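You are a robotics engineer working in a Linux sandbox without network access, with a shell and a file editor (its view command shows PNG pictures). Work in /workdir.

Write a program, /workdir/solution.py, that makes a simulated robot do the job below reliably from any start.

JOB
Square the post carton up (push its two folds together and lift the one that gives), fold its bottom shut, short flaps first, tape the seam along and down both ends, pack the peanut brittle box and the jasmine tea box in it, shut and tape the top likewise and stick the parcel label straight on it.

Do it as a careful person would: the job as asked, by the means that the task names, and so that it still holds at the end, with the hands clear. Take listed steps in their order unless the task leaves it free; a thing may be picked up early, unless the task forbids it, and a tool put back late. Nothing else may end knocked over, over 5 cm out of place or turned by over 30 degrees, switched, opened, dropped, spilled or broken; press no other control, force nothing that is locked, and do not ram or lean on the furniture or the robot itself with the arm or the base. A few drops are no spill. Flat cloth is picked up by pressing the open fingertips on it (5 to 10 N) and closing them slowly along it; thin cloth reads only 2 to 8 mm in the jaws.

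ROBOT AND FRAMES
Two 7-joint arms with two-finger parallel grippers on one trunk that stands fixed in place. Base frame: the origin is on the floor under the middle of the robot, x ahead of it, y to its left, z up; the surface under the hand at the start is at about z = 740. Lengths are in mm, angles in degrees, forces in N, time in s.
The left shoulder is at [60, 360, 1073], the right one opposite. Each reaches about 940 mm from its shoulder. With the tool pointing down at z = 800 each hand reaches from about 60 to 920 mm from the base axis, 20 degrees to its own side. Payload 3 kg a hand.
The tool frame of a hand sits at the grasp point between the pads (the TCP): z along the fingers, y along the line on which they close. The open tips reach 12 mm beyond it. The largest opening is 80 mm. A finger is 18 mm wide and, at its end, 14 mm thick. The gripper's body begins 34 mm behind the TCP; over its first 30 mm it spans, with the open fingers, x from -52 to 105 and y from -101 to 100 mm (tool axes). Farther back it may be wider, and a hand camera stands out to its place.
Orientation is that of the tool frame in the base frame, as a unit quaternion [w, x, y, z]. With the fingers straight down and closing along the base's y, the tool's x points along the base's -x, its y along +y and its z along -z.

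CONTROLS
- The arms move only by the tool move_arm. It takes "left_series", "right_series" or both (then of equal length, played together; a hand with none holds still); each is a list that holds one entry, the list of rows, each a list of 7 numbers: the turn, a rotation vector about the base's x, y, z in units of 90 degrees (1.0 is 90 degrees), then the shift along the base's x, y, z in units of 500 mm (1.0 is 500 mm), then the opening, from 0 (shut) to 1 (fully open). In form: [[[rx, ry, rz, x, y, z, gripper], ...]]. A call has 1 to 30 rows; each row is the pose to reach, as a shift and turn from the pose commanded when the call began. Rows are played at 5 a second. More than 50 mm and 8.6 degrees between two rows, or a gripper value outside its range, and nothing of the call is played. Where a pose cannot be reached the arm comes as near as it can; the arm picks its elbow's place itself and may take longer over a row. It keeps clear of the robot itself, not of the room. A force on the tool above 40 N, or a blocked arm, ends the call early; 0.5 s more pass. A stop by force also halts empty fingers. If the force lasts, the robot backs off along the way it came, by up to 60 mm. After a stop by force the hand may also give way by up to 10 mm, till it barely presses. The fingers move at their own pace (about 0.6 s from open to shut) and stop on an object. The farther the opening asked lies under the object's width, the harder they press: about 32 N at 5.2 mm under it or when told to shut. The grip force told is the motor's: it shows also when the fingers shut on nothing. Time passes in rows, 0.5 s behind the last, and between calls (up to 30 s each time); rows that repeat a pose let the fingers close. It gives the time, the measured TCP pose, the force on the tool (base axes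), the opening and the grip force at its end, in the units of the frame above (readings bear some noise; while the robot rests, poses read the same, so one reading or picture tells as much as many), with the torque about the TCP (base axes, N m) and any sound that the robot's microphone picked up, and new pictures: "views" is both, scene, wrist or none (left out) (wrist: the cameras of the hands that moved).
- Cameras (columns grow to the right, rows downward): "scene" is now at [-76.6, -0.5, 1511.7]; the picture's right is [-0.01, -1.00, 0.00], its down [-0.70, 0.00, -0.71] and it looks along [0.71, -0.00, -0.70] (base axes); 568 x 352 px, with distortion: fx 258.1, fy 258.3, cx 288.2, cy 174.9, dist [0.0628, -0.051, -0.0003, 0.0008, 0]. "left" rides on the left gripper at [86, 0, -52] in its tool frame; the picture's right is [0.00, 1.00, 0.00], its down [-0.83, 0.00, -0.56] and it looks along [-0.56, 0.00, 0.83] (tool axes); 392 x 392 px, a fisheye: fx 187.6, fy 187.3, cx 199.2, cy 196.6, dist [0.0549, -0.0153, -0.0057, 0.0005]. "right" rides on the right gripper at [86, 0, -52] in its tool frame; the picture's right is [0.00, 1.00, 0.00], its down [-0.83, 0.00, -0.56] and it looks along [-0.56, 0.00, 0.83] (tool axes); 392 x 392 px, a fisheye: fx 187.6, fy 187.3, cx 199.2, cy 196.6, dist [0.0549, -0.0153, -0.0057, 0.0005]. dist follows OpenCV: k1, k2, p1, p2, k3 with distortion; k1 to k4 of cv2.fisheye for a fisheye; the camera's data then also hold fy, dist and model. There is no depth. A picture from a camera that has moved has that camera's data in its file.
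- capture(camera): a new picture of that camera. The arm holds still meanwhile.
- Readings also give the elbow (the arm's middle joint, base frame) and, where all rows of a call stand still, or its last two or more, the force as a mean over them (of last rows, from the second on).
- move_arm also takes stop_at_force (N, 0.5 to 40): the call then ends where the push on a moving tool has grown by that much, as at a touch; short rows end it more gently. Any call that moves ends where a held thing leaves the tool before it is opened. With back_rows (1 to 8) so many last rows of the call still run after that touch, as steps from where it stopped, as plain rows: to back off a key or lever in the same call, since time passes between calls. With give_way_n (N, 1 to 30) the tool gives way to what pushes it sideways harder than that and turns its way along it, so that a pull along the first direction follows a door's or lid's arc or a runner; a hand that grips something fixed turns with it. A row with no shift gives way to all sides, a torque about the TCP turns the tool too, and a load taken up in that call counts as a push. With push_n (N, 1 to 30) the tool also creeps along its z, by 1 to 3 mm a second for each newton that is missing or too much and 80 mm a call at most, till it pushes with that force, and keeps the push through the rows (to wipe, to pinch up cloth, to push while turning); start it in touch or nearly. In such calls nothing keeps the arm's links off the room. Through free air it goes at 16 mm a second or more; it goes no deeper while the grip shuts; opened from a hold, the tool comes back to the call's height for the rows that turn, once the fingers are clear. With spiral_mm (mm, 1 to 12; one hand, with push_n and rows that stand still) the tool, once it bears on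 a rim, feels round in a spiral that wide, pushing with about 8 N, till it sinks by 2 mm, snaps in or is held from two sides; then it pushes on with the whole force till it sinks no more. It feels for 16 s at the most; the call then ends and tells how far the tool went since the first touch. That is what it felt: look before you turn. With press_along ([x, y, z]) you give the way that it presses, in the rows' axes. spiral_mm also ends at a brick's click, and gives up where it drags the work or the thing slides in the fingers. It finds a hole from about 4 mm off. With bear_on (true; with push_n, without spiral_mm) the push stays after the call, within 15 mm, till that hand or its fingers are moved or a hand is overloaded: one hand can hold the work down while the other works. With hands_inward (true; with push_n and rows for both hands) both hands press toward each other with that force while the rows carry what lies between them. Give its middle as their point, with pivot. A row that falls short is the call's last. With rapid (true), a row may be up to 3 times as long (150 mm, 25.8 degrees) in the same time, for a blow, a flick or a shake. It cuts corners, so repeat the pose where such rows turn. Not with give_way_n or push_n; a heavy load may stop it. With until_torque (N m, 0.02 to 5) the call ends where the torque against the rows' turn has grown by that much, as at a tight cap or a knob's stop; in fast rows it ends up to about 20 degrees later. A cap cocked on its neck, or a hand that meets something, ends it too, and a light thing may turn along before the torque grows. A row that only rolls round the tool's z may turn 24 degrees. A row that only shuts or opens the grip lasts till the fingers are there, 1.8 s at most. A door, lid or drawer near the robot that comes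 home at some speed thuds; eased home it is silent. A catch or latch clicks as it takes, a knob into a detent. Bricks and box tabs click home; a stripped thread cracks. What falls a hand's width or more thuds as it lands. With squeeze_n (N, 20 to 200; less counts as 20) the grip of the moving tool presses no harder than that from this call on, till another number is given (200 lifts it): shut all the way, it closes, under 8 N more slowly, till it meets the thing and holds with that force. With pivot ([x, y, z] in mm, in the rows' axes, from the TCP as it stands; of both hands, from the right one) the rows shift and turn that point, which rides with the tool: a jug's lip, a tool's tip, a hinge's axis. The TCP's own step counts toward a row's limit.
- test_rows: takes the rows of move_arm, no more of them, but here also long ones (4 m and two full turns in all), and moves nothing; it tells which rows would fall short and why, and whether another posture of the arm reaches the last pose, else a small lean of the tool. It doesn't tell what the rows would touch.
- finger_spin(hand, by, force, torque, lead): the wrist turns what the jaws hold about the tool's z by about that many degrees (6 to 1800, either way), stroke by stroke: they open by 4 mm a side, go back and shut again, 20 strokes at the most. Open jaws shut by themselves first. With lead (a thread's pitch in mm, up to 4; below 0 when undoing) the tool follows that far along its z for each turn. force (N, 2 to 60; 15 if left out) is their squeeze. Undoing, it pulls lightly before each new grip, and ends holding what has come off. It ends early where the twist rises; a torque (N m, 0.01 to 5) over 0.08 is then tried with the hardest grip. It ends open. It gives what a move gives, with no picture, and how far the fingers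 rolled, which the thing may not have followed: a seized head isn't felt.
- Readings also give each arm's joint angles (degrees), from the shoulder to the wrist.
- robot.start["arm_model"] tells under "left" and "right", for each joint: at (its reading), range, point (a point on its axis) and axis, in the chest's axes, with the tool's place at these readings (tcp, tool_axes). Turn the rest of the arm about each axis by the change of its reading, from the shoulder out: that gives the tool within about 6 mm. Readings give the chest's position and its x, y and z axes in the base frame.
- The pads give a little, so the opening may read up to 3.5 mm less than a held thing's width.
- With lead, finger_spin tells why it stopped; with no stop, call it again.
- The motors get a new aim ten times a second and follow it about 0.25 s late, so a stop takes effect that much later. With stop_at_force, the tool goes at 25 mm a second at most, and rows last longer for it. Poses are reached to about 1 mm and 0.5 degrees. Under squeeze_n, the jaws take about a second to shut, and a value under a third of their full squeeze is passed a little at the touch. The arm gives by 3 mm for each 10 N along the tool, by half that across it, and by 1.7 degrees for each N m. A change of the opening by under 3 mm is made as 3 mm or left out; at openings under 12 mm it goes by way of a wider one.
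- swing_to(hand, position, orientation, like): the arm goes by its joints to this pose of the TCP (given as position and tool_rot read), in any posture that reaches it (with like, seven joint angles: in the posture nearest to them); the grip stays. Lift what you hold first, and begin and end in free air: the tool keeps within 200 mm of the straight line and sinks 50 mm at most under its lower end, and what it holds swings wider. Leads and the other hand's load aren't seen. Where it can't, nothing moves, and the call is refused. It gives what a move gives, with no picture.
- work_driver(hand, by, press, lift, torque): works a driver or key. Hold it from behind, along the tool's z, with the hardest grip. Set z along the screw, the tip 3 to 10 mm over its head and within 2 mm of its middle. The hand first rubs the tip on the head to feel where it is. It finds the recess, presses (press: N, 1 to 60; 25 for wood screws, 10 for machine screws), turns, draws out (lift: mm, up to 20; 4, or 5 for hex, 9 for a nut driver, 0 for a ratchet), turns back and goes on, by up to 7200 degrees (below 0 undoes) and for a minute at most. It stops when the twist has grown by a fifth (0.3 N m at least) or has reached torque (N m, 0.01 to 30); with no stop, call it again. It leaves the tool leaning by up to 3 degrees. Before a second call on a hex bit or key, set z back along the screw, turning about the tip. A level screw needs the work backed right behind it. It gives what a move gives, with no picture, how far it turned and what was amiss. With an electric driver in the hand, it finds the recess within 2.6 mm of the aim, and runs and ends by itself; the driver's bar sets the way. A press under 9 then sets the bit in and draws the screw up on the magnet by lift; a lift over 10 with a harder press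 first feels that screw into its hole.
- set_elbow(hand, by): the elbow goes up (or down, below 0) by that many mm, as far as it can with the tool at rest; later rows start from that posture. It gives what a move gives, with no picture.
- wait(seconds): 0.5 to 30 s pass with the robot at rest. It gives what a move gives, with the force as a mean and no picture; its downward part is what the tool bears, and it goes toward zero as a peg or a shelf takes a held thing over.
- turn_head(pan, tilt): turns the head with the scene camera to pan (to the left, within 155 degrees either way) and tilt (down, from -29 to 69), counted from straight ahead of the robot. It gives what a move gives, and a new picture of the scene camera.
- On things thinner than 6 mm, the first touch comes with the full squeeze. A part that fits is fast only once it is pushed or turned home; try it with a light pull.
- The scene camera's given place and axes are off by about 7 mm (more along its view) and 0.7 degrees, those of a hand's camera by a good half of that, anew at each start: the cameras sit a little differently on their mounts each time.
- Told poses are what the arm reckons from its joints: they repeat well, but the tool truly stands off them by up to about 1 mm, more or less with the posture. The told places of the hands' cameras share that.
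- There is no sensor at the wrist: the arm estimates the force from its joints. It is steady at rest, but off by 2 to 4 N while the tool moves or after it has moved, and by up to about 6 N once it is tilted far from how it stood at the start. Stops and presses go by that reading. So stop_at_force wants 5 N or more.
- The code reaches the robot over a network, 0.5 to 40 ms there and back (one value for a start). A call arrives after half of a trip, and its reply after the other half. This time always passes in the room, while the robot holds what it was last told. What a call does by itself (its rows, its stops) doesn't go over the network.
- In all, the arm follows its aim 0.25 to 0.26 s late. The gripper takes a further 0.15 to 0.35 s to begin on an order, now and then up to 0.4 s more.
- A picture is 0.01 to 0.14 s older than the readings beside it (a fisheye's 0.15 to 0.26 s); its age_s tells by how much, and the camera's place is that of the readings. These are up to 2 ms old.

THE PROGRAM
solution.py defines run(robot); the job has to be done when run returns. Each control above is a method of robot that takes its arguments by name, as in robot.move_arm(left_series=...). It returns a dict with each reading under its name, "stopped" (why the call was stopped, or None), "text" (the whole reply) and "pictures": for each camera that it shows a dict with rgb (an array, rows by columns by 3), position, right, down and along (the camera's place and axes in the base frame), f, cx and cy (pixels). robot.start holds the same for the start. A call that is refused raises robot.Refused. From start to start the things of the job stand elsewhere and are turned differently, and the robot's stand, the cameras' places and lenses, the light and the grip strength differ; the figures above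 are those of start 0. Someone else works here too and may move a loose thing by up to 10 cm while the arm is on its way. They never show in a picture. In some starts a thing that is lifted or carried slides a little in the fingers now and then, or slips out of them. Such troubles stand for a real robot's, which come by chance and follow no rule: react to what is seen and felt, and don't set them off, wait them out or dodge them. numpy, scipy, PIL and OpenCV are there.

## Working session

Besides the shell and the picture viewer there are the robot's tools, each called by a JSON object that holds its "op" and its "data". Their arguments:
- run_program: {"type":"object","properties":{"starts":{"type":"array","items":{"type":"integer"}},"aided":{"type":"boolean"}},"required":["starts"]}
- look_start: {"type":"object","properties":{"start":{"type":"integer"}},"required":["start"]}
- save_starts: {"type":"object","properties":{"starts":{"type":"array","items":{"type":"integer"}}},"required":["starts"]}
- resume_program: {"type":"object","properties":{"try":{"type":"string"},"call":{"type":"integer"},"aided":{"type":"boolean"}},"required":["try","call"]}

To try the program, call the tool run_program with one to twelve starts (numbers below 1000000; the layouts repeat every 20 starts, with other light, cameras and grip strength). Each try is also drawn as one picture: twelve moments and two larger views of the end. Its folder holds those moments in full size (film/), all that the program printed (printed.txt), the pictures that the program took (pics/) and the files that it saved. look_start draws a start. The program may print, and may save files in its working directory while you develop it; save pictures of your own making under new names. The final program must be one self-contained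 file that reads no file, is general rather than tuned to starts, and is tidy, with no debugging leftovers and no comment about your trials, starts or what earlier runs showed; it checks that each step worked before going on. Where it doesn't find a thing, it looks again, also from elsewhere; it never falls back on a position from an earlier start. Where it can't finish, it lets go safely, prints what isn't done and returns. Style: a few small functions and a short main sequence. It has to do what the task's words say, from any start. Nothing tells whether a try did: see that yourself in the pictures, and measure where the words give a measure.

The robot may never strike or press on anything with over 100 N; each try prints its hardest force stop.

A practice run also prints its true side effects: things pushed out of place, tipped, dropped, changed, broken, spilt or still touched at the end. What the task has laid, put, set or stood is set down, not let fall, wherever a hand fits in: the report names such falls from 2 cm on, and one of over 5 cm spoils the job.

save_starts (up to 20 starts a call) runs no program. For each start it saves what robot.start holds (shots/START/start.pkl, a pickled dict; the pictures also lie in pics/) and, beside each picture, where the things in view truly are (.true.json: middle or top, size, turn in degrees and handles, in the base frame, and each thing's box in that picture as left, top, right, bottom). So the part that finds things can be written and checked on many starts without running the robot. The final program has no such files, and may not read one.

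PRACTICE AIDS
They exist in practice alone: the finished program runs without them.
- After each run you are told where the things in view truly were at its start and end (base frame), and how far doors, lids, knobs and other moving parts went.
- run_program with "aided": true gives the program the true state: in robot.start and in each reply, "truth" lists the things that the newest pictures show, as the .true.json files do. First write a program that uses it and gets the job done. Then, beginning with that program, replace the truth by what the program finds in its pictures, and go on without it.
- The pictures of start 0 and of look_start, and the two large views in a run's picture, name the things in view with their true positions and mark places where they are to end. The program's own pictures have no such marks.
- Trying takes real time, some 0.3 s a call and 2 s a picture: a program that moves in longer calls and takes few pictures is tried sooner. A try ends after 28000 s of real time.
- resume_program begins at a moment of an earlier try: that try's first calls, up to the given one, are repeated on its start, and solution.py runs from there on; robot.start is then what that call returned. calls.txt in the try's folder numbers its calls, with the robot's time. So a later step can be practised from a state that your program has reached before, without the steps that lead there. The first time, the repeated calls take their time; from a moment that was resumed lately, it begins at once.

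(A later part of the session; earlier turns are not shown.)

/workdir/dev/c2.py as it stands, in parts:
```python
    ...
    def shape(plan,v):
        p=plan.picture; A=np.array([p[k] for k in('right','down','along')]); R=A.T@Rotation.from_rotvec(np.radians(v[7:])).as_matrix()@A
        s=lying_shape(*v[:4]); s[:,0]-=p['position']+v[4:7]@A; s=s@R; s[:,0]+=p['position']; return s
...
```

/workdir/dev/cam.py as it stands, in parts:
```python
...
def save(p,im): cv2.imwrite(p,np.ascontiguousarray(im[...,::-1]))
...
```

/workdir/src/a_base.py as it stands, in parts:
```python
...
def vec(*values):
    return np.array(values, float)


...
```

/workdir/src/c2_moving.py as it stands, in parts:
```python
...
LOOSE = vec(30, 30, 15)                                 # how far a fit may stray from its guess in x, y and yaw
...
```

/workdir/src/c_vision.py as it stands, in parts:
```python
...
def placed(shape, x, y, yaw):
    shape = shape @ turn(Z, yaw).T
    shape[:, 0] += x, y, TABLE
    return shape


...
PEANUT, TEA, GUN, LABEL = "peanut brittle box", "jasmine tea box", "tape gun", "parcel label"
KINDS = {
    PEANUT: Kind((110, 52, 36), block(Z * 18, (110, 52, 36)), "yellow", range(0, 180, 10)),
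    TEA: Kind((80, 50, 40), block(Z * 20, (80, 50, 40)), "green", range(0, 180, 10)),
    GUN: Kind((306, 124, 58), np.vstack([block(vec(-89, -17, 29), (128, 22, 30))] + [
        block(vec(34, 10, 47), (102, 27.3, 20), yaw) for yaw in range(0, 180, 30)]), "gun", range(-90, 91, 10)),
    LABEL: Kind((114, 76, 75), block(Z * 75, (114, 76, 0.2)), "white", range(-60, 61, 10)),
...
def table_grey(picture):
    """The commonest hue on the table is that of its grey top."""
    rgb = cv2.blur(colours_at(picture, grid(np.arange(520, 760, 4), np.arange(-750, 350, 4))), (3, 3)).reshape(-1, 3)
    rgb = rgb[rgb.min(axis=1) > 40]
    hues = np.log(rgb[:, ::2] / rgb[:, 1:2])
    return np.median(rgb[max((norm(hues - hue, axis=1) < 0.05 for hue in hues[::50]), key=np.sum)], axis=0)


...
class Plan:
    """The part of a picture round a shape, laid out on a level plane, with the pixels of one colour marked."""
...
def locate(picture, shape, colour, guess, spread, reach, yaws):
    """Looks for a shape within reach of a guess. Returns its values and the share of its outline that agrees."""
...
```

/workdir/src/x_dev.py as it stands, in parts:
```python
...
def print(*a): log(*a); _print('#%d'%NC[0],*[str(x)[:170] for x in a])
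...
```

{"op": "run_program", "data": {"starts": [100,101,102,103,104,105,106,107,108,109,110,111], "aided": false}}

```text
start 100: the program ran to its end; ended at 1189 s after 556 calls; force stops 0; side effects: none; picture: runs/099_start100/film.png
truly, at the start (base frame, mm): post carton middle [706.0, -93.0, 742.0], turned -101.0 degrees; peanut brittle box middle [680.0, 133.0, 758.0], turned 58.0 degrees; post carton inside top [662.0, -85.0, 818.0], turned -101.0 degrees; jasmine tea box middle [794.0, 287.0, 760.0], turned 18.0 degrees; parcel label middle [789.0, 157.0, 815.0], turned -81.0 degrees; post carton back bottom flap middle [591.0, -224.0, 751.0], turned to 0.0 degrees (shut 90.0, open 0.0); post carton back wall middle [678.0, -240.0, 751.0], turned to 178.0 degrees (shut 90.0, open 0.0); post carton back top flap middle [766.0, -256.0, 751.0], turned to 0.0 degrees (shut 90.0, open 0.0); post carton front bottom flap middle [618.0, -76.0, 742.0], turned to 0.0 degrees (shut 90.0, open 0.0); post carton left bottom flap middle [629.0, -43.0, 748.0], turned to 0.0 degrees (shut 90.0, open 0.0); post carton left wall middle [712.0, -58.0, 748.0], turned to 2.0 degrees (shut 90.0, open 0.0); label feeder middle [815.0, 161.0, 777.0], turned -81.0 degrees; post carton front top flap middle [793.0, -109.0, 742.0], turned to 0.0 degrees (shut 90.0, open 0.0); post carton left top flap middle [796.0, -74.0, 748.0], turned to 0.0 degrees (shut 90.0, open 0.0); red tape gun middle [716.0, -524.0, 769.0], turned 5.0 degrees; leaflet middle [951.0, -163.0, 873.0], turned -102.0 degrees
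truly, at the end (base frame, mm): post carton middle [617.0, -312.0, 792.0], turned -171.0 degrees; parcel label middle [606.0, -207.0, 845.0], turned -82.0 degrees; post carton right top flap middle [532.0, -247.0, 839.0], turned to 89.8 degrees (shut 90.0, open 0.0)
truly, parts that move: post carton back bottom flap turns from 90 (shut) to 0 (open) degrees: 0 at the start, -2.1 to 90.3 on the way, 90 at the end; post carton back wall turns from 90 (shut) to 0 (open) degrees: 178 at the start, 47.4 to 178 on the way, 90.2 at the end; post carton back top flap turns from 90 (shut) to 0 (open) degrees: 0 at the start, -60.8 to 90.3 on the way, 90.1 at the end; post carton front bottom flap turns from 90 (shut) to 0 (open) degrees: 0 at the start, -1.5 to 90.3 on the way, 90 at the end; post carton left bottom flap turns from 90 (shut) to 0 (open) degrees: 0 at the start, 0 to 121.3 on the way, 89.7 at the end; post carton left wall turns from 90 (shut) to 0 (open) degrees: 2 at the start, 2 to 132.6 on the way, 89.8 at the end; post carton front top flap turns from 90 (shut) to 0 (open) degrees: 0 at the start, -61.8 to 90.3 on the way, 90.1 at the end; post carton left top flap turns from 90 (shut) to 0 (open) degrees: 0 at the start, 0 to 123.3 on the way, 89.8 at the end

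start 101: the program ran to its end; ended at 185 s after 160 calls; force stops 0; side effects: none; picture: runs/099_start101/film.png
truly, at the start (base frame, mm): post carton middle [507.0, -301.0, 742.0], turned -95.0 degrees; peanut brittle box middle [493.0, -20.0, 758.0], turned -157.0 degrees; post carton inside top [463.0, -297.0, 818.0], turned -95.0 degrees; jasmine tea box middle [443.0, 147.0, 760.0], turned -24.0 degrees; parcel label middle [639.0, 0.0, 815.0], turned -73.0 degrees; post carton back wall middle [495.0, -450.0, 751.0], turned to 178.0 degrees (shut 90.0, open 0.0); post carton back top flap middle [584.0, -458.0, 751.0], turned to 0.0 degrees (shut 90.0, open 0.0); post carton back bottom flap middle [407.0, -443.0, 751.0], turned to 0.0 degrees (shut 90.0, open 0.0); post carton front top flap middle [596.0, -308.0, 742.0], turned to 0.0 degrees (shut 90.0, open 0.0); post carton left wall middle [510.0, -266.0, 748.0], turned to 2.0 degrees (shut 90.0, open 0.0); post carton left top flap middle [595.0, -273.0, 748.0], turned to 0.0 degrees (shut 90.0, open 0.0); post carton front bottom flap middle [419.0, -294.0, 742.0], turned to 0.0 degrees (shut 90.0, open 0.0); label feeder middle [664.0, 8.0, 777.0], turned -73.0 degrees; post carton left bottom flap middle [426.0, -259.0, 748.0], turned to 0.0 degrees (shut 90.0, open 0.0); red tape gun middle [641.0, -651.0, 769.0], turned -6.0 degrees; leaflet middle [825.0, -314.0, 873.0], turned -109.0 degrees
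truly, at the end (base frame, mm): post carton middle [507.0, -301.0, 742.0], turned -95.0 degrees; peanut brittle box middle [493.0, -20.0, 758.0], turned -157.0 degrees; post carton inside top [463.0, -297.0, 818.0], turned -95.0 degrees; jasmine tea box middle [443.0, 147.0, 760.0], turned -24.0 degrees; parcel label middle [639.0, 0.0, 815.0], turned -73.0 degrees; post carton back bottom flap middle [407.0, -443.0, 751.0], turned to 0.0 degrees (shut 90.0, open 0.0); post carton back wall middle [495.0, -450.0, 751.0], turned to 178.0 degrees (shut 90.0, open 0.0); post carton back top flap middle [584.0, -458.0, 751.0], turned to 0.0 degrees (shut 90.0, open 0.0)
truly, parts that move: post carton back wall turns from 90 (shut) to 0 (open) degrees: 178 at the start, 178 to 178 on the way, 178 at the end; post carton back top flap turns from 90 (shut) to 0 (open) degrees: 0 at the start, 0 to 0 on the way, 0 at the end; post carton back bottom flap turns from 90 (shut) to 0 (open) degrees: 0 at the start, 0 to 0 on the way, 0 at the end; post carton front top flap turns from 90 (shut) to 0 (open) degrees: 0 at the start, 0 to 0 on the way, 0 at the end; post carton left wall turns from 90 (shut) to 0 (open) degrees: 2 at the start, 2 to 2 on the way, 2 at the end; post carton left top flap turns from 90 (shut) to 0 (open) degrees: 0 at the start, 0 to 0 on the way, 0 at the end; post carton front bottom flap turns from 90 (shut) to 0 (open) degrees: 0 at the start, 0 to 0 on the way, 0 at the end; post carton left bottom flap turns from 90 (shut) to 0 (open) degrees: 0 at the start, 0 to 0 on the way, 0 at the end
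Backing off: the peanut brittle box is not to be seen
Backing off: the peanut brittle box is not to be seen
Backing off: the peanut brittle box is not to be seen
Backing off: the peanut brittle box is not to be seen
Not done: make room for the work; square the carton up; stand it bottom up; shut and tape the bottom; roll the carton onto its end; stand it upright; spread its flaps; pack the peanut brittle box; pack the jasmine tea box; raise the flaps; turn the carton for taping; shut and tape the top; put the gun back; take the label; stick it on; press it down; clear the hands

start 102: the program ran to its end; ended at 1081 s after 525 calls; force stops 0; side effects: none; picture: runs/099_start102/film.png
truly, at the start (base frame, mm): post carton middle [592.0, -225.0, 742.0], turned -90.0 degrees; peanut brittle box middle [471.0, -29.0, 758.0], turned 86.0 degrees; post carton inside top [547.0, -225.0, 818.0], turned -90.0 degrees; jasmine tea box middle [509.0, 124.0, 760.0], turned -20.0 degrees; parcel label middle [667.0, 30.0, 815.0], turned -90.0 degrees; post carton front bottom flap middle [503.0, -225.0, 742.0], turned to 0.0 degrees (shut 90.0, open 0.0); post carton left bottom flap middle [507.0, -190.0, 748.0], turned to 0.0 degrees (shut 90.0, open 0.0); post carton back bottom flap middle [503.0, -375.0, 751.0], turned to 0.0 degrees (shut 90.0, open 0.0); post carton left wall middle [592.0, -190.0, 748.0], turned to 2.0 degrees (shut 90.0, open 0.0); label feeder middle [693.0, 30.0, 777.0], turned -90.0 degrees; post carton back wall middle [592.0, -375.0, 751.0], turned to 178.0 degrees (shut 90.0, open 0.0); post carton left top flap middle [677.0, -190.0, 748.0], turned to 0.0 degrees (shut 90.0, open 0.0); post carton front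 top flap middle [681.0, -225.0, 742.0], turned to 0.0 degrees (shut 90.0, open 0.0); post carton back top flap middle [681.0, -375.0, 751.0], turned to 0.0 degrees (shut 90.0, open 0.0)
truly, at the end (base frame, mm): post carton middle [615.0, -315.0, 792.0], turned -174.0 degrees; parcel label middle [603.0, -212.0, 845.0], turned -84.0 degrees; red tape gun middle [603.0, -635.0, 769.0], turned 10.0 degrees; post carton right top flap middle [534.0, -247.0, 839.0], turned to 89.8 degrees (shut 90.0, open 0.0)
truly, parts that move: post carton front bottom flap turns from 90 (shut) to 0 (open) degrees: 0 at the start, -1.5 to 90.3 on the way, 90 at the end; post carton left bottom flap turns from 90 (shut) to 0 (open) degrees: 0 at the start, 0 to 119.3 on the way, 89.7 at the end; post carton back bottom flap turns from 90 (shut) to 0 (open) degrees: 0 at the start, -2.1 to 90.3 on the way, 90 at the end; post carton left wall turns from 90 (shut) to 0 (open) degrees: 2 at the start, 2 to 133 on the way, 89.8 at the end; post carton back wall turns from 90 (shut) to 0 (open) degrees: 178 at the start, 47 to 178 on the way, 90.2 at the end; post carton left top flap turns from 90 (shut) to 0 (open) degrees: 0 at the start, -0.1 to 122.5 on the way, 89.8 at the end; post carton front top flap turns from 90 (shut) to 0 (open) degrees: 0 at the start, -61.9 to 90.3 on the way, 90.1 at the end; post carton back top flap turns from 90 (shut) to 0 (open) degrees: 0 at the start, -61.7 to 90.3 on the way, 90.2 at the end

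start 103: the program ran to its end; ended at 1099 s after 525 calls; force stops 0; side effects: none; picture: runs/099_start103/film.png
truly, at the start (base frame, mm): post carton middle [612.0, -150.0, 742.0], turned -78.0 degrees; peanut brittle box middle [528.0, 64.0, 758.0], turned -20.0 degrees; post carton inside top [568.0, -160.0, 818.0], turned -78.0 degrees; jasmine tea box middle [608.0, 281.0, 760.0], turned -131.0 degrees; parcel label middle [679.0, 101.0, 815.0], turned -113.0 degrees; post carton back wall middle [644.0, -297.0, 751.0], turned to 178.0 degrees (shut 90.0, open 0.0); post carton back bottom flap middle [557.0, -316.0, 751.0], turned to 0.0 degrees (shut 90.0, open 0.0); post carton back top flap middle [730.0, -278.0, 751.0], turned to 0.0 degrees (shut 90.0, open 0.0); post carton left wall middle [604.0, -116.0, 748.0], turned to 2.0 degrees (shut 90.0, open 0.0); post carton front bottom flap middle [525.0, -169.0, 742.0], turned to 0.0 degrees (shut 90.0, open 0.0); post carton front top flap middle [699.0, -131.0, 742.0], turned to 0.0 degrees (shut 90.0, open 0.0); post carton left bottom flap middle [521.0, -134.0, 748.0], turned to 0.0 degrees (shut 90.0, open 0.0); post carton left top flap middle [687.0, -98.0, 748.0], turned to 0.0 degrees (shut 90.0, open 0.0); label feeder middle [703.0, 91.0, 777.0], turned -113.0 degrees; leaflet middle [953.0, -247.0, 873.0], turned -90.0 degrees; red tape gun middle [640.0, -573.0, 769.0], turned 0.0 degrees
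truly, at the end (base frame, mm): post carton middle [617.0, -315.0, 792.0], turned -173.0 degrees; parcel label middle [602.0, -212.0, 845.0], turned -82.0 degrees; post carton right top flap middle [534.0, -248.0, 839.0], turned to 89.8 degrees (shut 90.0, open 0.0)
truly, parts that move: post carton back wall turns from 90 (shut) to 0 (open) degrees: 178 at the start, 46.9 to 178 on the way, 90.3 at the end; post carton back bottom flap turns from 90 (shut) to 0 (open) degrees: 0 at the start, -2.1 to 90.3 on the way, 90 at the end; post carton back top flap turns from 90 (shut) to 0 (open) degrees: 0 at the start, -60.9 to 90.3 on the way, 90.1 at the end; post carton left wall turns from 90 (shut) to 0 (open) degrees: 2 at the start, 2 to 133.1 on the way, 89.7 at the end; post carton front bottom flap turns from 90 (shut) to 0 (open) degrees: 0 at the start, -1.5 to 90.3 on the way, 90 at the end; post carton front top flap turns from 90 (shut) to 0 (open) degrees: 0 at the start, -61.9 to 90.3 on the way, 90.1 at the end; post carton left bottom flap turns from 90 (shut) to 0 (open) degrees: 0 at the start, 0 to 118.8 on the way, 89.7 at the end; post carton left top flap turns from 90 (shut) to 0 (open) degrees: 0 at the start, 0 to 123.4 on the way, 89.8 at the end

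start 104: the program ran to its end; ended at 1089 s after 525 calls; force stops 0; side effects: none; picture: runs/099_start104/film.png
truly, at the start (base frame, mm): post carton middle [548.0, -118.0, 742.0], turned -86.0 degrees; peanut brittle box middle [529.0, 107.0, 758.0], turned -19.0 degrees; post carton inside top [503.0, -120.0, 818.0], turned -86.0 degrees; jasmine tea box middle [497.0, 265.0, 760.0], turned 174.0 degrees; parcel label middle [656.0, 145.0, 815.0], turned -103.0 degrees; label feeder middle [682.0, 139.0, 777.0], turned -103.0 degrees; post carton back wall middle [557.0, -267.0, 751.0], turned to 178.0 degrees (shut 90.0, open 0.0); post carton back top flap middle [646.0, -262.0, 751.0], turned to 0.0 degrees (shut 90.0, open 0.0); post carton back bottom flap middle [469.0, -273.0, 751.0], turned to 0.0 degrees (shut 90.0, open 0.0); post carton front top flap middle [636.0, -112.0, 742.0], turned to 0.0 degrees (shut 90.0, open 0.0); post carton left wall middle [546.0, -83.0, 748.0], turned to 2.0 degrees (shut 90.0, open 0.0); post carton left top flap middle [630.0, -77.0, 748.0], turned to 0.0 degrees (shut 90.0, open 0.0); post carton front bottom flap middle [459.0, -123.0, 742.0], turned to 0.0 degrees (shut 90.0, open 0.0); post carton left bottom flap middle [461.0, -88.0, 748.0], turned to 0.0 degrees (shut 90.0, open 0.0); red tape gun middle [538.0, -517.0, 769.0], turned 21.0 degrees; leaflet middle [906.0, -162.0, 873.0], turned -88.0 degrees
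truly, at the end (base frame, mm): post carton middle [612.0, -313.0, 792.0], turned -173.0 degrees; parcel label middle [601.0, -209.0, 845.0], turned -84.0 degrees; red tape gun middle [539.0, -517.0, 769.0], turned 20.0 degrees; post carton right top flap middle [530.0, -245.0, 839.0], turned to 89.8 degrees (shut 90.0, open 0.0)
truly, parts that move: post carton back wall turns from 90 (shut) to 0 (open) degrees: 178 at the start, 47.3 to 178 on the way, 90.2 at the end; post carton back top flap turns from 90 (shut) to 0 (open) degrees: 0 at the start, -61.7 to 90.3 on the way, 90.1 at the end; post carton back bottom flap turns from 90 (shut) to 0 (open) degrees: 0 at the start, -2.1 to 90.3 on the way, 90 at the end; post carton front top flap turns from 90 (shut) to 0 (open) degrees: 0 at the start, -62.1 to 90.3 on the way, 90.1 at the end; post carton left wall turns from 90 (shut) to 0 (open) degrees: 2 at the start, 2 to 132.7 on the way, 89.8 at the end; post carton left top flap turns from 90 (shut) to 0 (open) degrees: 0 at the start, -0.1 to 123 on the way, 89.8 at the end; post carton front bottom flap turns from 90 (shut) to 0 (open) degrees: 0 at the start, -1.5 to 90.3 on the way, 90 at the end; post carton left bottom flap turns from 90 (shut) to 0 (open) degrees: 0 at the start, 0 to 120 on the way, 89.7 at the end

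start 105: the program ran to its end; ended at 1124 s after 529 calls; force stops 0; side effects: none; picture: runs/099_start105/film.png
truly, at the start (base frame, mm): post carton middle [657.0, -104.0, 742.0], turned -98.0 degrees; peanut brittle box middle [559.0, 74.0, 758.0], turned 162.0 degrees; post carton inside top [613.0, -98.0, 818.0], turned -98.0 degrees; jasmine tea box middle [543.0, 230.0, 760.0], turned -156.0 degrees; parcel label middle [752.0, 164.0, 815.0], turned -112.0 degrees; post carton back bottom flap middle [549.0, -241.0, 751.0], turned to 0.0 degrees (shut 90.0, open 0.0); post carton back wall middle [638.0, -253.0, 751.0], turned to 178.0 degrees (shut 90.0, open 0.0); post carton front bottom flap middle [569.0, -92.0, 742.0], turned to 0.0 degrees (shut 90.0, open 0.0); post carton left bottom flap middle [578.0, -58.0, 748.0], turned to 0.0 degrees (shut 90.0, open 0.0); post carton left wall middle [662.0, -69.0, 748.0], turned to 2.0 degrees (shut 90.0, open 0.0); label feeder middle [776.0, 154.0, 777.0], turned -112.0 degrees; post carton back top flap middle [726.0, -264.0, 751.0], turned to 0.0 degrees (shut 90.0, open 0.0); post carton front top flap middle [745.0, -116.0, 742.0], turned to 0.0 degrees (shut 90.0, open 0.0); post carton left top flap middle [746.0, -81.0, 748.0], turned to 0.0 degrees (shut 90.0, open 0.0)
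truly, at the end (base frame, mm): post carton middle [609.0, -314.0, 792.0], turned -173.0 degrees; parcel label middle [594.0, -213.0, 845.0], turned -83.0 degrees; post carton right top flap middle [526.0, -247.0, 839.0], turned to 89.8 degrees (shut 90.0, open 0.0)
truly, parts that move: post carton back bottom flap turns from 90 (shut) to 0 (open) degrees: 0 at the start, -2.1 to 90.3 on the way, 90 at the end; post carton back wall turns from 90 (shut) to 0 (open) degrees: 178 at the start, 47.1 to 178 on the way, 90.2 at the end; post carton front bottom flap turns from 90 (shut) to 0 (open) degrees: 0 at the start, -1.4 to 90.3 on the way, 90 at the end; post carton left bottom flap turns from 90 (shut) to 0 (open) degrees: 0 at the start, 0 to 119.7 on the way, 89.7 at the end; post carton left wall turns from 90 (shut) to 0 (open) degrees: 2 at the start, 2 to 132.9 on the way, 89.8 at the end; post carton back top flap turns from 90 (shut) to 0 (open) degrees: 0 at the start, -61.5 to 90.3 on the way, 90.1 at the end; post carton front top flap turns from 90 (shut) to 0 (open) degrees: 0 at the start, -62.3 to 90.3 on the way, 90.1 at the end; post carton left top flap turns from 90 (shut) to 0 (open) degrees: 0 at the start, 0 to 124.1 on the way, 89.8 at the end

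start 106: the program ran to its end; ended at 1121 s after 543 calls; force stops 0; side effects: none; picture: runs/099_start106/film.png
truly, at the start (base frame, mm): post carton middle [653.0, -251.0, 742.0], turned -78.0 degrees; peanut brittle box middle [489.0, -53.0, 758.0], turned -86.0 degrees; post carton inside top [609.0, -260.0, 818.0], turned -78.0 degrees; jasmine tea box middle [535.0, 158.0, 760.0], turned -99.0 degrees; parcel label middle [639.0, 20.0, 815.0], turned -89.0 degrees; label feeder middle [665.0, 21.0, 777.0], turned -89.0 degrees; post carton back bottom flap middle [597.0, -416.0, 751.0], turned to 0.0 degrees (shut 90.0, open 0.0); post carton back wall middle [684.0, -398.0, 751.0], turned to 178.0 degrees (shut 90.0, open 0.0); post carton front bottom flap middle [566.0, -269.0, 742.0], turned to 0.0 degrees (shut 90.0, open 0.0); post carton left bottom flap middle [563.0, -234.0, 748.0], turned to 0.0 degrees (shut 90.0, open 0.0); post carton left wall middle [646.0, -217.0, 748.0], turned to 2.0 degrees (shut 90.0, open 0.0); post carton back top flap middle [771.0, -380.0, 751.0], turned to 0.0 degrees (shut 90.0, open 0.0); post carton front top flap middle [740.0, -233.0, 742.0], turned to 0.0 degrees (shut 90.0, open 0.0); post carton left top flap middle [729.0, -199.0, 748.0], turned to 0.0 degrees (shut 90.0, open 0.0); red tape gun middle [701.0, -674.0, 769.0], turned 29.0 degrees
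truly, at the end (base frame, mm): post carton middle [616.0, -309.0, 792.0], turned -173.0 degrees; parcel label middle [612.0, -204.0, 845.0], turned -84.0 degrees
truly, parts that move: post carton back bottom flap turns from 90 (shut) to 0 (open) degrees: 0 at the start, -2 to 90.3 on the way, 90 at the end; post carton back wall turns from 90 (shut) to 0 (open) degrees: 178 at the start, 47.1 to 178 on the way, 90.2 at the end; post carton front bottom flap turns from 90 (shut) to 0 (open) degrees: 0 at the start, -1.5 to 90.3 on the way, 90 at the end; post carton left bottom flap turns from 90 (shut) to 0 (open) degrees: 0 at the start, 0 to 121.1 on the way, 89.7 at the end; post carton left wall turns from 90 (shut) to 0 (open) degrees: 2 at the start, 2 to 132.9 on the way, 89.8 at the end; post carton back top flap turns from 90 (shut) to 0 (open) degrees: 0 at the start, -60.5 to 90.3 on the way, 90.1 at the end; post carton front top flap turns from 90 (shut) to 0 (open) degrees: 0 at the start, -62.1 to 90.3 on the way, 90.1 at the end; post carton left top flap turns from 90 (shut) to 0 (open) degrees: 0 at the start, -0.1 to 123.6 on the way, 89.8 at the end

start 107: the program ran to its end; ended at 1134 s after 553 calls; force stops 0; side effects: none; picture: runs/099_start107/film.png
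truly, at the start (base frame, mm): post carton middle [584.0, -109.0, 742.0], turned -74.0 degrees; peanut brittle box middle [597.0, 151.0, 758.0], turned -131.0 degrees; post carton inside top [541.0, -121.0, 818.0], turned -74.0 degrees; jasmine tea box middle [573.0, 309.0, 760.0], turned 90.0 degrees; parcel label middle [772.0, 175.0, 815.0], turned -118.0 degrees; post carton back bottom flap middle [539.0, -277.0, 751.0], turned to 0.0 degrees (shut 90.0, open 0.0); post carton front bottom flap middle [499.0, -133.0, 742.0], turned to 0.0 degrees (shut 90.0, open 0.0); post carton left bottom flap middle [493.0, -98.0, 748.0], turned to 0.0 degrees (shut 90.0, open 0.0); post carton back wall middle [624.0, -254.0, 751.0], turned to 178.0 degrees (shut 90.0, open 0.0); post carton left wall middle [575.0, -75.0, 748.0], turned to 2.0 degrees (shut 90.0, open 0.0); post carton back top flap middle [710.0, -230.0, 751.0], turned to 0.0 degrees (shut 90.0, open 0.0); post carton front top flap middle [670.0, -85.0, 742.0], turned to 0.0 degrees (shut 90.0, open 0.0); post carton left top flap middle [657.0, -53.0, 748.0], turned to 0.0 degrees (shut 90.0, open 0.0); label feeder middle [795.0, 163.0, 777.0], turned -118.0 degrees; red tape gun middle [705.0, -451.0, 769.0], turned 7.0 degrees
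truly, at the end (base frame, mm): post carton middle [618.0, -314.0, 792.0], turned -173.0 degrees; parcel label middle [605.0, -211.0, 845.0], turned -83.0 degrees; post carton right top flap middle [535.0, -247.0, 839.0], turned to 89.8 degrees (shut 90.0, open 0.0)
truly, parts that move: post carton back bottom flap turns from 90 (shut) to 0 (open) degrees: 0 at the start, -2.1 to 90.3 on the way, 90 at the end; post carton front bottom flap turns from 90 (shut) to 0 (open) degrees: 0 at the start, -1.5 to 90.3 on the way, 90 at the end; post carton left bottom flap turns from 90 (shut) to 0 (open) degrees: 0 at the start, 0 to 120.5 on the way, 89.7 at the end; post carton back wall turns from 90 (shut) to 0 (open) degrees: 178 at the start, 47.1 to 178 on the way, 90.2 at the end; post carton left wall turns from 90 (shut) to 0 (open) degrees: 2 at the start, 2 to 132.9 on the way, 89.8 at the end; post carton back top flap turns from 90 (shut) to 0 (open) degrees: 0 at the start, -60.8 to 90.3 on the way, 90.1 at the end; post carton front top flap turns from 90 (shut) to 0 (open) degrees: 0 at the start, -61.7 to 90.3 on the way, 90.1 at the end; post carton left top flap turns from 90 (shut) to 0 (open) degrees: 0 at the start, -0.2 to 122.6 on the way, 89.8 at the end

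start 108: the program ran to its end; ended at 1117 s after 528 calls; force stops 0; side effects: none; picture: runs/099_start108/film.png
truly, at the start (base frame, mm): post carton middle [570.0, -179.0, 742.0], turned -102.0 degrees; peanut brittle box middle [481.0, 61.0, 758.0], turned -27.0 degrees; post carton inside top [526.0, -169.0, 818.0], turned -102.0 degrees; jasmine tea box middle [609.0, 204.0, 760.0], turned -36.0 degrees; parcel label middle [742.0, 23.0, 815.0], turned -89.0 degrees; post carton back bottom flap middle [452.0, -307.0, 751.0], turned to 0.0 degrees (shut 90.0, open 0.0); post carton back wall middle [539.0, -325.0, 751.0], turned to 178.0 degrees (shut 90.0, open 0.0); post carton front bottom flap middle [483.0, -160.0, 742.0], turned to 0.0 degrees (shut 90.0, open 0.0); post carton left bottom flap middle [494.0, -127.0, 748.0], turned to 0.0 degrees (shut 90.0, open 0.0); post carton left wall middle [577.0, -144.0, 748.0], turned to 2.0 degrees (shut 90.0, open 0.0); post carton back top flap middle [625.0, -344.0, 751.0], turned to 0.0 degrees (shut 90.0, open 0.0); post carton front top flap middle [656.0, -197.0, 742.0], turned to 0.0 degrees (shut 90.0, open 0.0); post carton left top flap middle [660.0, -162.0, 748.0], turned to 0.0 degrees (shut 90.0, open 0.0); label feeder middle [768.0, 23.0, 777.0], turned -89.0 degrees
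truly, at the end (base frame, mm): post carton middle [616.0, -316.0, 792.0], turned -173.0 degrees; parcel label middle [602.0, -213.0, 845.0], turned -82.0 degrees; post carton right top flap middle [533.0, -249.0, 839.0], turned to 89.8 degrees (shut 90.0, open 0.0)
truly, parts that move: post carton back bottom flap turns from 90 (shut) to 0 (open) degrees: 0 at the start, -2.1 to 90.3 on the way, 90 at the end; post carton back wall turns from 90 (shut) to 0 (open) degrees: 178 at the start, 46.9 to 178 on the way, 90.2 at the end; post carton front bottom flap turns from 90 (shut) to 0 (open) degrees: 0 at the start, -1.5 to 90.3 on the way, 90 at the end; post carton left bottom flap turns from 90 (shut) to 0 (open) degrees: 0 at the start, 0 to 121.3 on the way, 89.7 at the end; post carton left wall turns from 90 (shut) to 0 (open) degrees: 2 at the start, 2 to 133.1 on the way, 89.8 at the end; post carton back top flap turns from 90 (shut) to 0 (open) degrees: 0 at the start, -61.1 to 90.3 on the way, 90.1 at the end; post carton front top flap turns from 90 (shut) to 0 (open) degrees: 0 at the start, -61.9 to 90.3 on the way, 90.1 at the end; post carton left top flap turns from 90 (shut) to 0 (open) degrees: 0 at the start, -0.1 to 124.4 on the way, 89.8 at the end

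start 109: the program ran to its end; ended at 1133 s after 551 calls; force stops 0; side effects: none; picture: runs/099_start109/film.png
truly, at the start (base frame, mm): post carton middle [569.0, -109.0, 742.0], turned -100.0 degrees; peanut brittle box middle [418.0, 150.0, 758.0], turned 177.0 degrees; post carton inside top [525.0, -101.0, 818.0], turned -100.0 degrees; jasmine tea box middle [503.0, 292.0, 760.0], turned -157.0 degrees; parcel label middle [584.0, 135.0, 815.0], turned -94.0 degrees; post carton back wall middle [542.0, -257.0, 751.0], turned to 178.0 degrees (shut 90.0, open 0.0); post carton back bottom flap middle [455.0, -241.0, 751.0], turned to 0.0 degrees (shut 90.0, open 0.0); label feeder middle [610.0, 133.0, 777.0], turned -94.0 degrees; post carton front bottom flap middle [482.0, -93.0, 742.0], turned to 0.0 degrees (shut 90.0, open 0.0); post carton back top flap middle [630.0, -273.0, 751.0], turned to 0.0 degrees (shut 90.0, open 0.0); post carton left wall middle [575.0, -75.0, 748.0], turned to 2.0 degrees (shut 90.0, open 0.0); post carton left bottom flap middle [492.0, -59.0, 748.0], turned to 0.0 degrees (shut 90.0, open 0.0); post carton front top flap middle [656.0, -125.0, 742.0], turned to 0.0 degrees (shut 90.0, open 0.0); post carton left top flap middle [659.0, -90.0, 748.0], turned to 0.0 degrees (shut 90.0, open 0.0); red tape gun middle [499.0, -435.0, 769.0], turned -6.0 degrees; leaflet middle [824.0, -150.0, 873.0], turned -92.0 degrees
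truly, at the end (base frame, mm): post carton middle [559.0, -291.0, 792.0], turned -168.0 degrees; parcel label middle [539.0, -186.0, 845.0], turned -79.0 degrees; red tape gun middle [499.0, -437.0, 769.0], turned -7.0 degrees; post carton right top flap middle [471.0, -231.0, 839.0], turned to 89.8 degrees (shut 90.0, open 0.0); post carton front top flap middle [552.0, -254.0, 843.0], turned to 90.1 degrees (shut 90.0, open 0.0)
truly, parts that move: post carton back wall turns from 90 (shut) to 0 (open) degrees: 178 at the start, 47 to 178 on the way, 90.3 at the end; post carton back bottom flap turns from 90 (shut) to 0 (open) degrees: 0 at the start, -1.9 to 90.3 on the way, 90 at the end; post carton front bottom flap turns from 90 (shut) to 0 (open) degrees: 0 at the start, -1.5 to 90.3 on the way, 90 at the end; post carton back top flap turns from 90 (shut) to 0 (open) degrees: 0 at the start, -61.6 to 90.3 on the way, 90.1 at the end; post carton left wall turns from 90 (shut) to 0 (open) degrees: 2 at the start, 2 to 133 on the way, 89.7 at the end; post carton left bottom flap turns from 90 (shut) to 0 (open) degrees: 0 at the start, 0 to 119.7 on the way, 89.7 at the end; post carton front top flap turns from 90 (shut) to 0 (open) degrees: 0 at the start, -62.9 to 90.3 on the way, 90.1 at the end; post carton left top flap turns from 90 (shut) to 0 (open) degrees: 0 at the start, 0 to 122.6 on the way, 89.8 at the end

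start 110: the program ran to its end; ended at 1196 s after 586 calls; force stops 1, the hardest at 40 N; side effects: none; picture: runs/099_start110/film.png
truly, at the start (base frame, mm): post carton middle [528.0, -133.0, 742.0], turned -62.0 degrees; peanut brittle box middle [540.0, 50.0, 758.0], turned 6.0 degrees; post carton inside top [489.0, -154.0, 818.0], turned -62.0 degrees; jasmine tea box middle [542.0, 150.0, 760.0], turned 55.0 degrees; parcel label middle [688.0, 23.0, 815.0], turned -94.0 degrees; post carton back bottom flap middle [521.0, -307.0, 751.0], turned to 0.0 degrees (shut 90.0, open 0.0); post carton back wall middle [599.0, -264.0, 751.0], turned to 178.0 degrees (shut 90.0, open 0.0); label feeder middle [713.0, 21.0, 777.0], turned -94.0 degrees; post carton front bottom flap middle [450.0, -175.0, 742.0], turned to 0.0 degrees (shut 90.0, open 0.0); post carton back top flap middle [678.0, -222.0, 751.0], turned to 0.0 degrees (shut 90.0, open 0.0); post carton left bottom flap middle [437.0, -142.0, 748.0], turned to 0.0 degrees (shut 90.0, open 0.0); post carton left wall middle [511.0, -102.0, 748.0], turned to 2.0 degrees (shut 90.0, open 0.0); post carton front top flap middle [606.0, -90.0, 742.0], turned to 0.0 degrees (shut 90.0, open 0.0); post carton left top flap middle [586.0, -61.0, 748.0], turned to 0.0 degrees (shut 90.0, open 0.0); red tape gun middle [613.0, -559.0, 769.0], turned 0.0 degrees; leaflet middle [932.0, -218.0, 873.0], turned -84.0 degrees
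truly, at the end (base frame, mm): post carton middle [609.0, -314.0, 792.0], turned -173.0 degrees; parcel label middle [598.0, -211.0, 845.0], turned -83.0 degrees; red tape gun middle [614.0, -559.0, 769.0], turned -1.0 degrees; post carton right top flap middle [526.0, -247.0, 839.0], turned to 89.8 degrees (shut 90.0, open 0.0)
truly, parts that move: post carton back bottom flap turns from 90 (shut) to 0 (open) degrees: 0 at the start, -2.1 to 90.3 on the way, 90 at the end; post carton back wall turns from 90 (shut) to 0 (open) degrees: 178 at the start, 47.1 to 178 on the way, 90.2 at the end; post carton front bottom flap turns from 90 (shut) to 0 (open) degrees: 0 at the start, -1.5 to 90.3 on the way, 90 at the end; post carton back top flap turns from 90 (shut) to 0 (open) degrees: 0 at the start, -60.5 to 90.3 on the way, 90.1 at the end; post carton left bottom flap turns from 90 (shut) to 0 (open) degrees: 0 at the start, 0 to 121.5 on the way, 89.7 at the end; post carton left wall turns from 90 (shut) to 0 (open) degrees: 2 at the start, 2 to 132.9 on the way, 89.8 at the end; post carton front top flap turns from 90 (shut) to 0 (open) degrees: 0 at the start, -61.3 to 90.3 on the way, 90.1 at the end; post carton left top flap turns from 90 (shut) to 0 (open) degrees: 0 at the start, 0 to 124.8 on the way, 89.8 at the end
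Backing off: stopped in row 5 (right hand): the held thing left the tool; the commanded pose is now the measured one
Backing off: stopped in row 10 (left hand): the held thing left the tool; the commanded pose is now the measured one

start 111: the program ran to its end; ended at 1098 s after 529 calls; force stops 0; side effects: none; picture: runs/099_start111/film.png
truly, at the start (base frame, mm): peanut brittle box middle [585.0, -10.0, 758.0], turned 75.0 degrees; post carton inside top [637.0, -201.0, 818.0], turned -108.0 degrees; jasmine tea box middle [627.0, 165.0, 760.0], turned -163.0 degrees; parcel label middle [783.0, 34.0, 815.0], turned -75.0 degrees; post carton back bottom flap middle [548.0, -330.0, 751.0], turned to 0.0 degrees (shut 90.0, open 0.0); post carton back wall middle [633.0, -357.0, 751.0], turned to 178.0 degrees (shut 90.0, open 0.0); post carton back top flap middle [717.0, -385.0, 751.0], turned to 0.0 degrees (shut 90.0, open 0.0); post carton front bottom flap middle [595.0, -187.0, 742.0], turned to 0.0 degrees (shut 90.0, open 0.0); post carton left bottom flap middle [610.0, -155.0, 748.0], turned to 0.0 degrees (shut 90.0, open 0.0); post carton left wall middle [691.0, -182.0, 748.0], turned to 2.0 degrees (shut 90.0, open 0.0); post carton front top flap middle [764.0, -243.0, 742.0], turned to 0.0 degrees (shut 90.0, open 0.0); red tape gun middle [702.0, -604.0, 769.0], turned -4.0 degrees; post carton left top flap middle [771.0, -208.0, 748.0], turned to 0.0 degrees (shut 90.0, open 0.0); label feeder middle [808.0, 41.0, 777.0], turned -75.0 degrees
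truly, at the end (base frame, mm): post carton middle [634.0, -315.0, 792.0], turned -174.0 degrees; parcel label middle [622.0, -210.0, 845.0], turned -83.0 degrees
truly, parts that move: post carton back bottom flap turns from 90 (shut) to 0 (open) degrees: 0 at the start, -2.1 to 90.3 on the way, 90 at the end; post carton back wall turns from 90 (shut) to 0 (open) degrees: 178 at the start, 47 to 178 on the way, 90.3 at the end; post carton back top flap turns from 90 (shut) to 0 (open) degrees: 0 at the start, -60.7 to 90.3 on the way, 90.1 at the end; post carton front bottom flap turns from 90 (shut) to 0 (open) degrees: 0 at the start, -1.5 to 90.3 on the way, 90 at the end; post carton left bottom flap turns from 90 (shut) to 0 (open) degrees: 0 at the start, 0 to 120.5 on the way, 89.7 at the end; post carton left wall turns from 90 (shut) to 0 (open) degrees: 2 at the start, 2 to 133 on the way, 89.7 at the end; post carton front top flap turns from 90 (shut) to 0 (open) degrees: 0 at the start, -62.2 to 90.3 on the way, 90.1 at the end; post carton left top flap turns from 90 (shut) to 0 (open) degrees: 0 at the start, 0 to 123.8 on the way, 89.8 at the end
```

```bash
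cd /workdir/runs/099_start101; cp /workdir/solution.py /workdir/dev/final_099.py; ls; ls pics | grep png | tr '\n' ' '; python3 -c "
from PIL import Image
import glob
fs=sorted(glob.glob('pics/*left.png'))[4:8]+sorted(glob.glob('pics/*scene.png'))[3:5]
print(fs)
im=Image.new('RGB',(392*4,392+352))
for i,f in enumerate(fs[:4]): im.paste(Image.open(f),(392*i,0))
for i,f in enumerate(fs[4:]): im.paste(Image.open(f),(568*i,392))
im.save('/tmp/m.png')
"; cat ../099_start110/printed.txt; grep -n "left the tool\|stop" ../099_start110/calls.txt | head
```

```text
calls.txt
film
film.png
pics
printed.txt
solution.py
000_left.png 000_right.png 000_scene.png 001_scene.png 007_scene.png 008_left.png 009_right.png 012_right.png 016_right.png 019_right.png 025_left.png 029_left.png 032_left.png 036_scene.png 037_scene.png 039_right.png 043_left.png 049_scene.png 052_left.png 056_scene.png 059_left.png 063_scene.png 066_left.png 070_scene.png 073_left.png 077_scene.png 081_left.png 085_scene.png 088_left.png 092_scene.png 095_left.png 099_scene.png 102_left.png 106_scene.png 109_left.png 113_scene.png 117_left.png 121_scene.png 124_left.png 128_scene.png 131_left.png 134_scene.png 137_left.png 140_scene.png 143_left.png 147_scene.png 151_left.png 155_scene.png 158_left.png 161_scene.png 164_left.png 168_scene.png 171_left.png 174_scene.png 177_left.png 180_scene.png ['pics/032_left.png', 'pics/043_left.png', 'pics/052_left.png', 'pics/059_left.png', 'pics/036_scene.png', 'pics/037_scene.png']
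Backing off: stopped in row 5 (right hand): the held thing left the tool; the commanded pose is now the measured one
Backing off: stopped in row 10 (left hand): the held thing left the tool; the commanded pose is now the measured one
```

View /tmp/m.png

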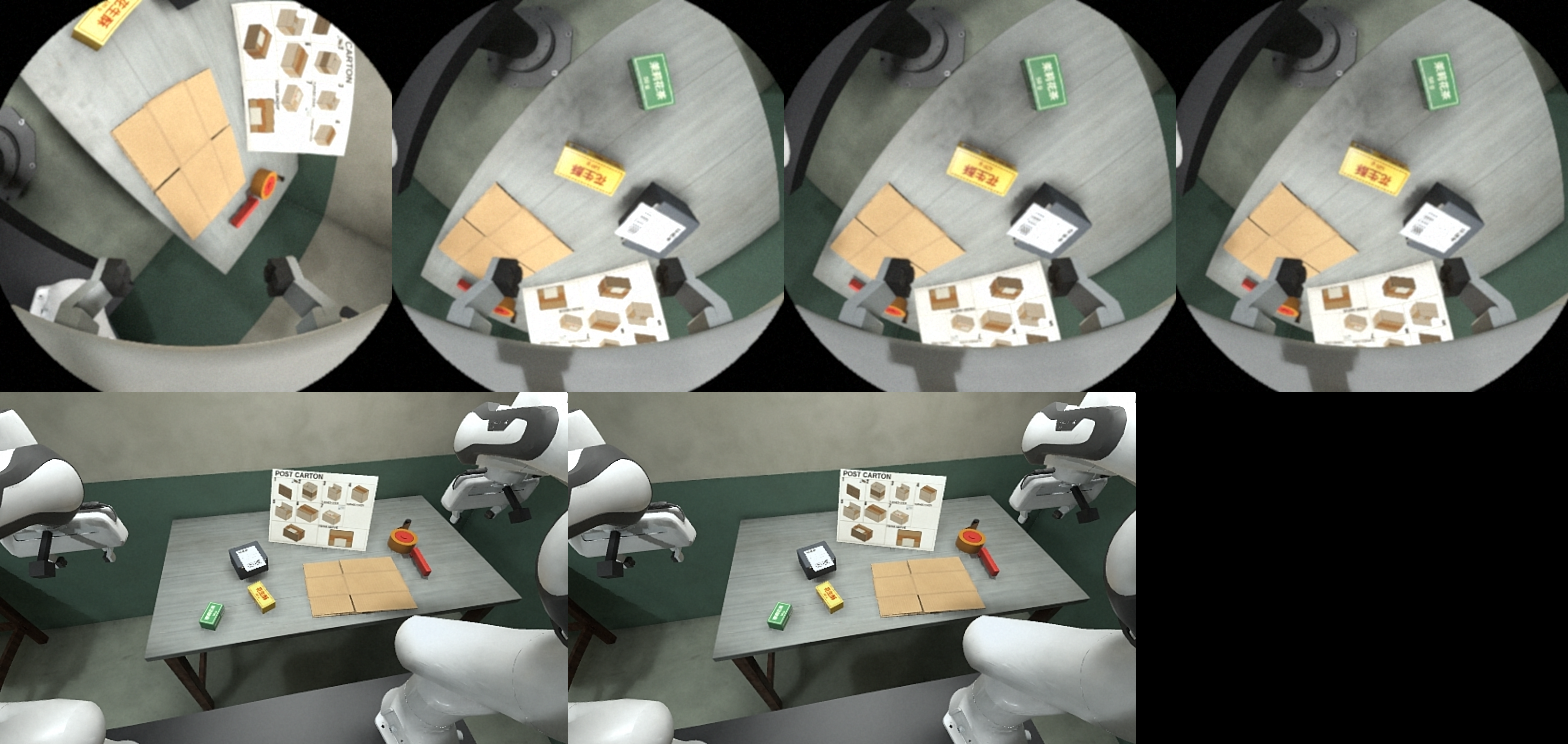

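```bash
cd /workdir; cat > dev/off.py <<'E'
import sys,glob,json,pickle,base64,re
import numpy as np
from PIL import Image
exec(''.join(open('/workdir/src/'+f).read() for f in 'a_base.py b_types.py c_vision.py c2_moving.py'.split()))
np.set_printoptions(precision=2,suppress=True,linewidth=200)
def load(f):
    j=json.load(open(f[:-4]+'.json')); j['rgb']=np.array(Image.open(f).convert('RGB'))
    j['position']=np.array(j['position']); j['axes']=np.array([j[a] for a in('right','down','along')]); return j
def norm_pic(f,grey):
    p=load(f); p['rgb']=p['rgb']/grey; return p
def show(plans,name='/tmp/m.png',k=2):
    ims=[np.vstack([np.uint8(np.clip(p.rgb*120,0,255)),np.dstack([p.mask*255]*3)]) for p in plans]
    h=max(i.shape[0] for i in ims); im=np.hstack([np.pad(i,((0,h-i.shape[0]),(0,4),(0,0))) for i in ims])
    Image.fromarray(im).resize((im.shape[1]*k,im.shape[0]*k),0).save(name)
E
cat > /tmp/a.py <<'E'
exec(open('/workdir/dev/off.py').read())
d='/workdir/runs/099_start101/pics/'
g=table_grey(load(d+'008_left.png')); print(g)
K=KINDS[PEANUT]; plans=[]
for f in '043','052','059':
    p=norm_pic(d+f+'_left.png',g)
    print(locate(p,partial(placed,K.blocks),'yellow',vec(493,-20,23),LOOSE,130,K.yaws))
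    plans.append(Plan(p,placed(K.blocks,493,-20,23),'yellow',50,1))
pl=plans[0]; h,w=pl.mask.shape
print((pl.rgb[h//2-20:h//2+21:10,w//2-40:w//2+41:20]*g).round())
show(plans)
E
python3 /tmp/a.py
```

```text
[200.59 204.78 197.18]
(array([493.19, -25.61,  23.13]), np.float64(0.42748091603053434))
(array([493.24, -25.85,  23.26]), np.float64(0.44274809160305345))
(array([493.18, -25.54,  23.07]), np.float64(0.4580152671755725))
[[[255. 255. 181.]
  [220. 144. 103.]
  [234. 187. 102.]
  [255. 253. 143.]
  [251. 231. 156.]]

 [[255. 255. 179.]
  [254. 238. 139.]
  [237. 175. 102.]
  [253. 205. 110.]
  [255. 251. 147.]]

 [[252. 232. 157.]
  [255. 242. 132.]
  [255. 226. 122.]
  [226. 158.  82.]
  [255. 254. 147.]]

 [[114. 110. 100.]
  [252. 226. 125.]
  [248. 201.  97.]
  [255. 251. 122.]
  [253. 253. 137.]]

 [[107. 106. 100.]
  [125. 104.  54.]
  [232. 201. 100.]
  [254. 238. 113.]
  [255. 255. 131.]]]
```

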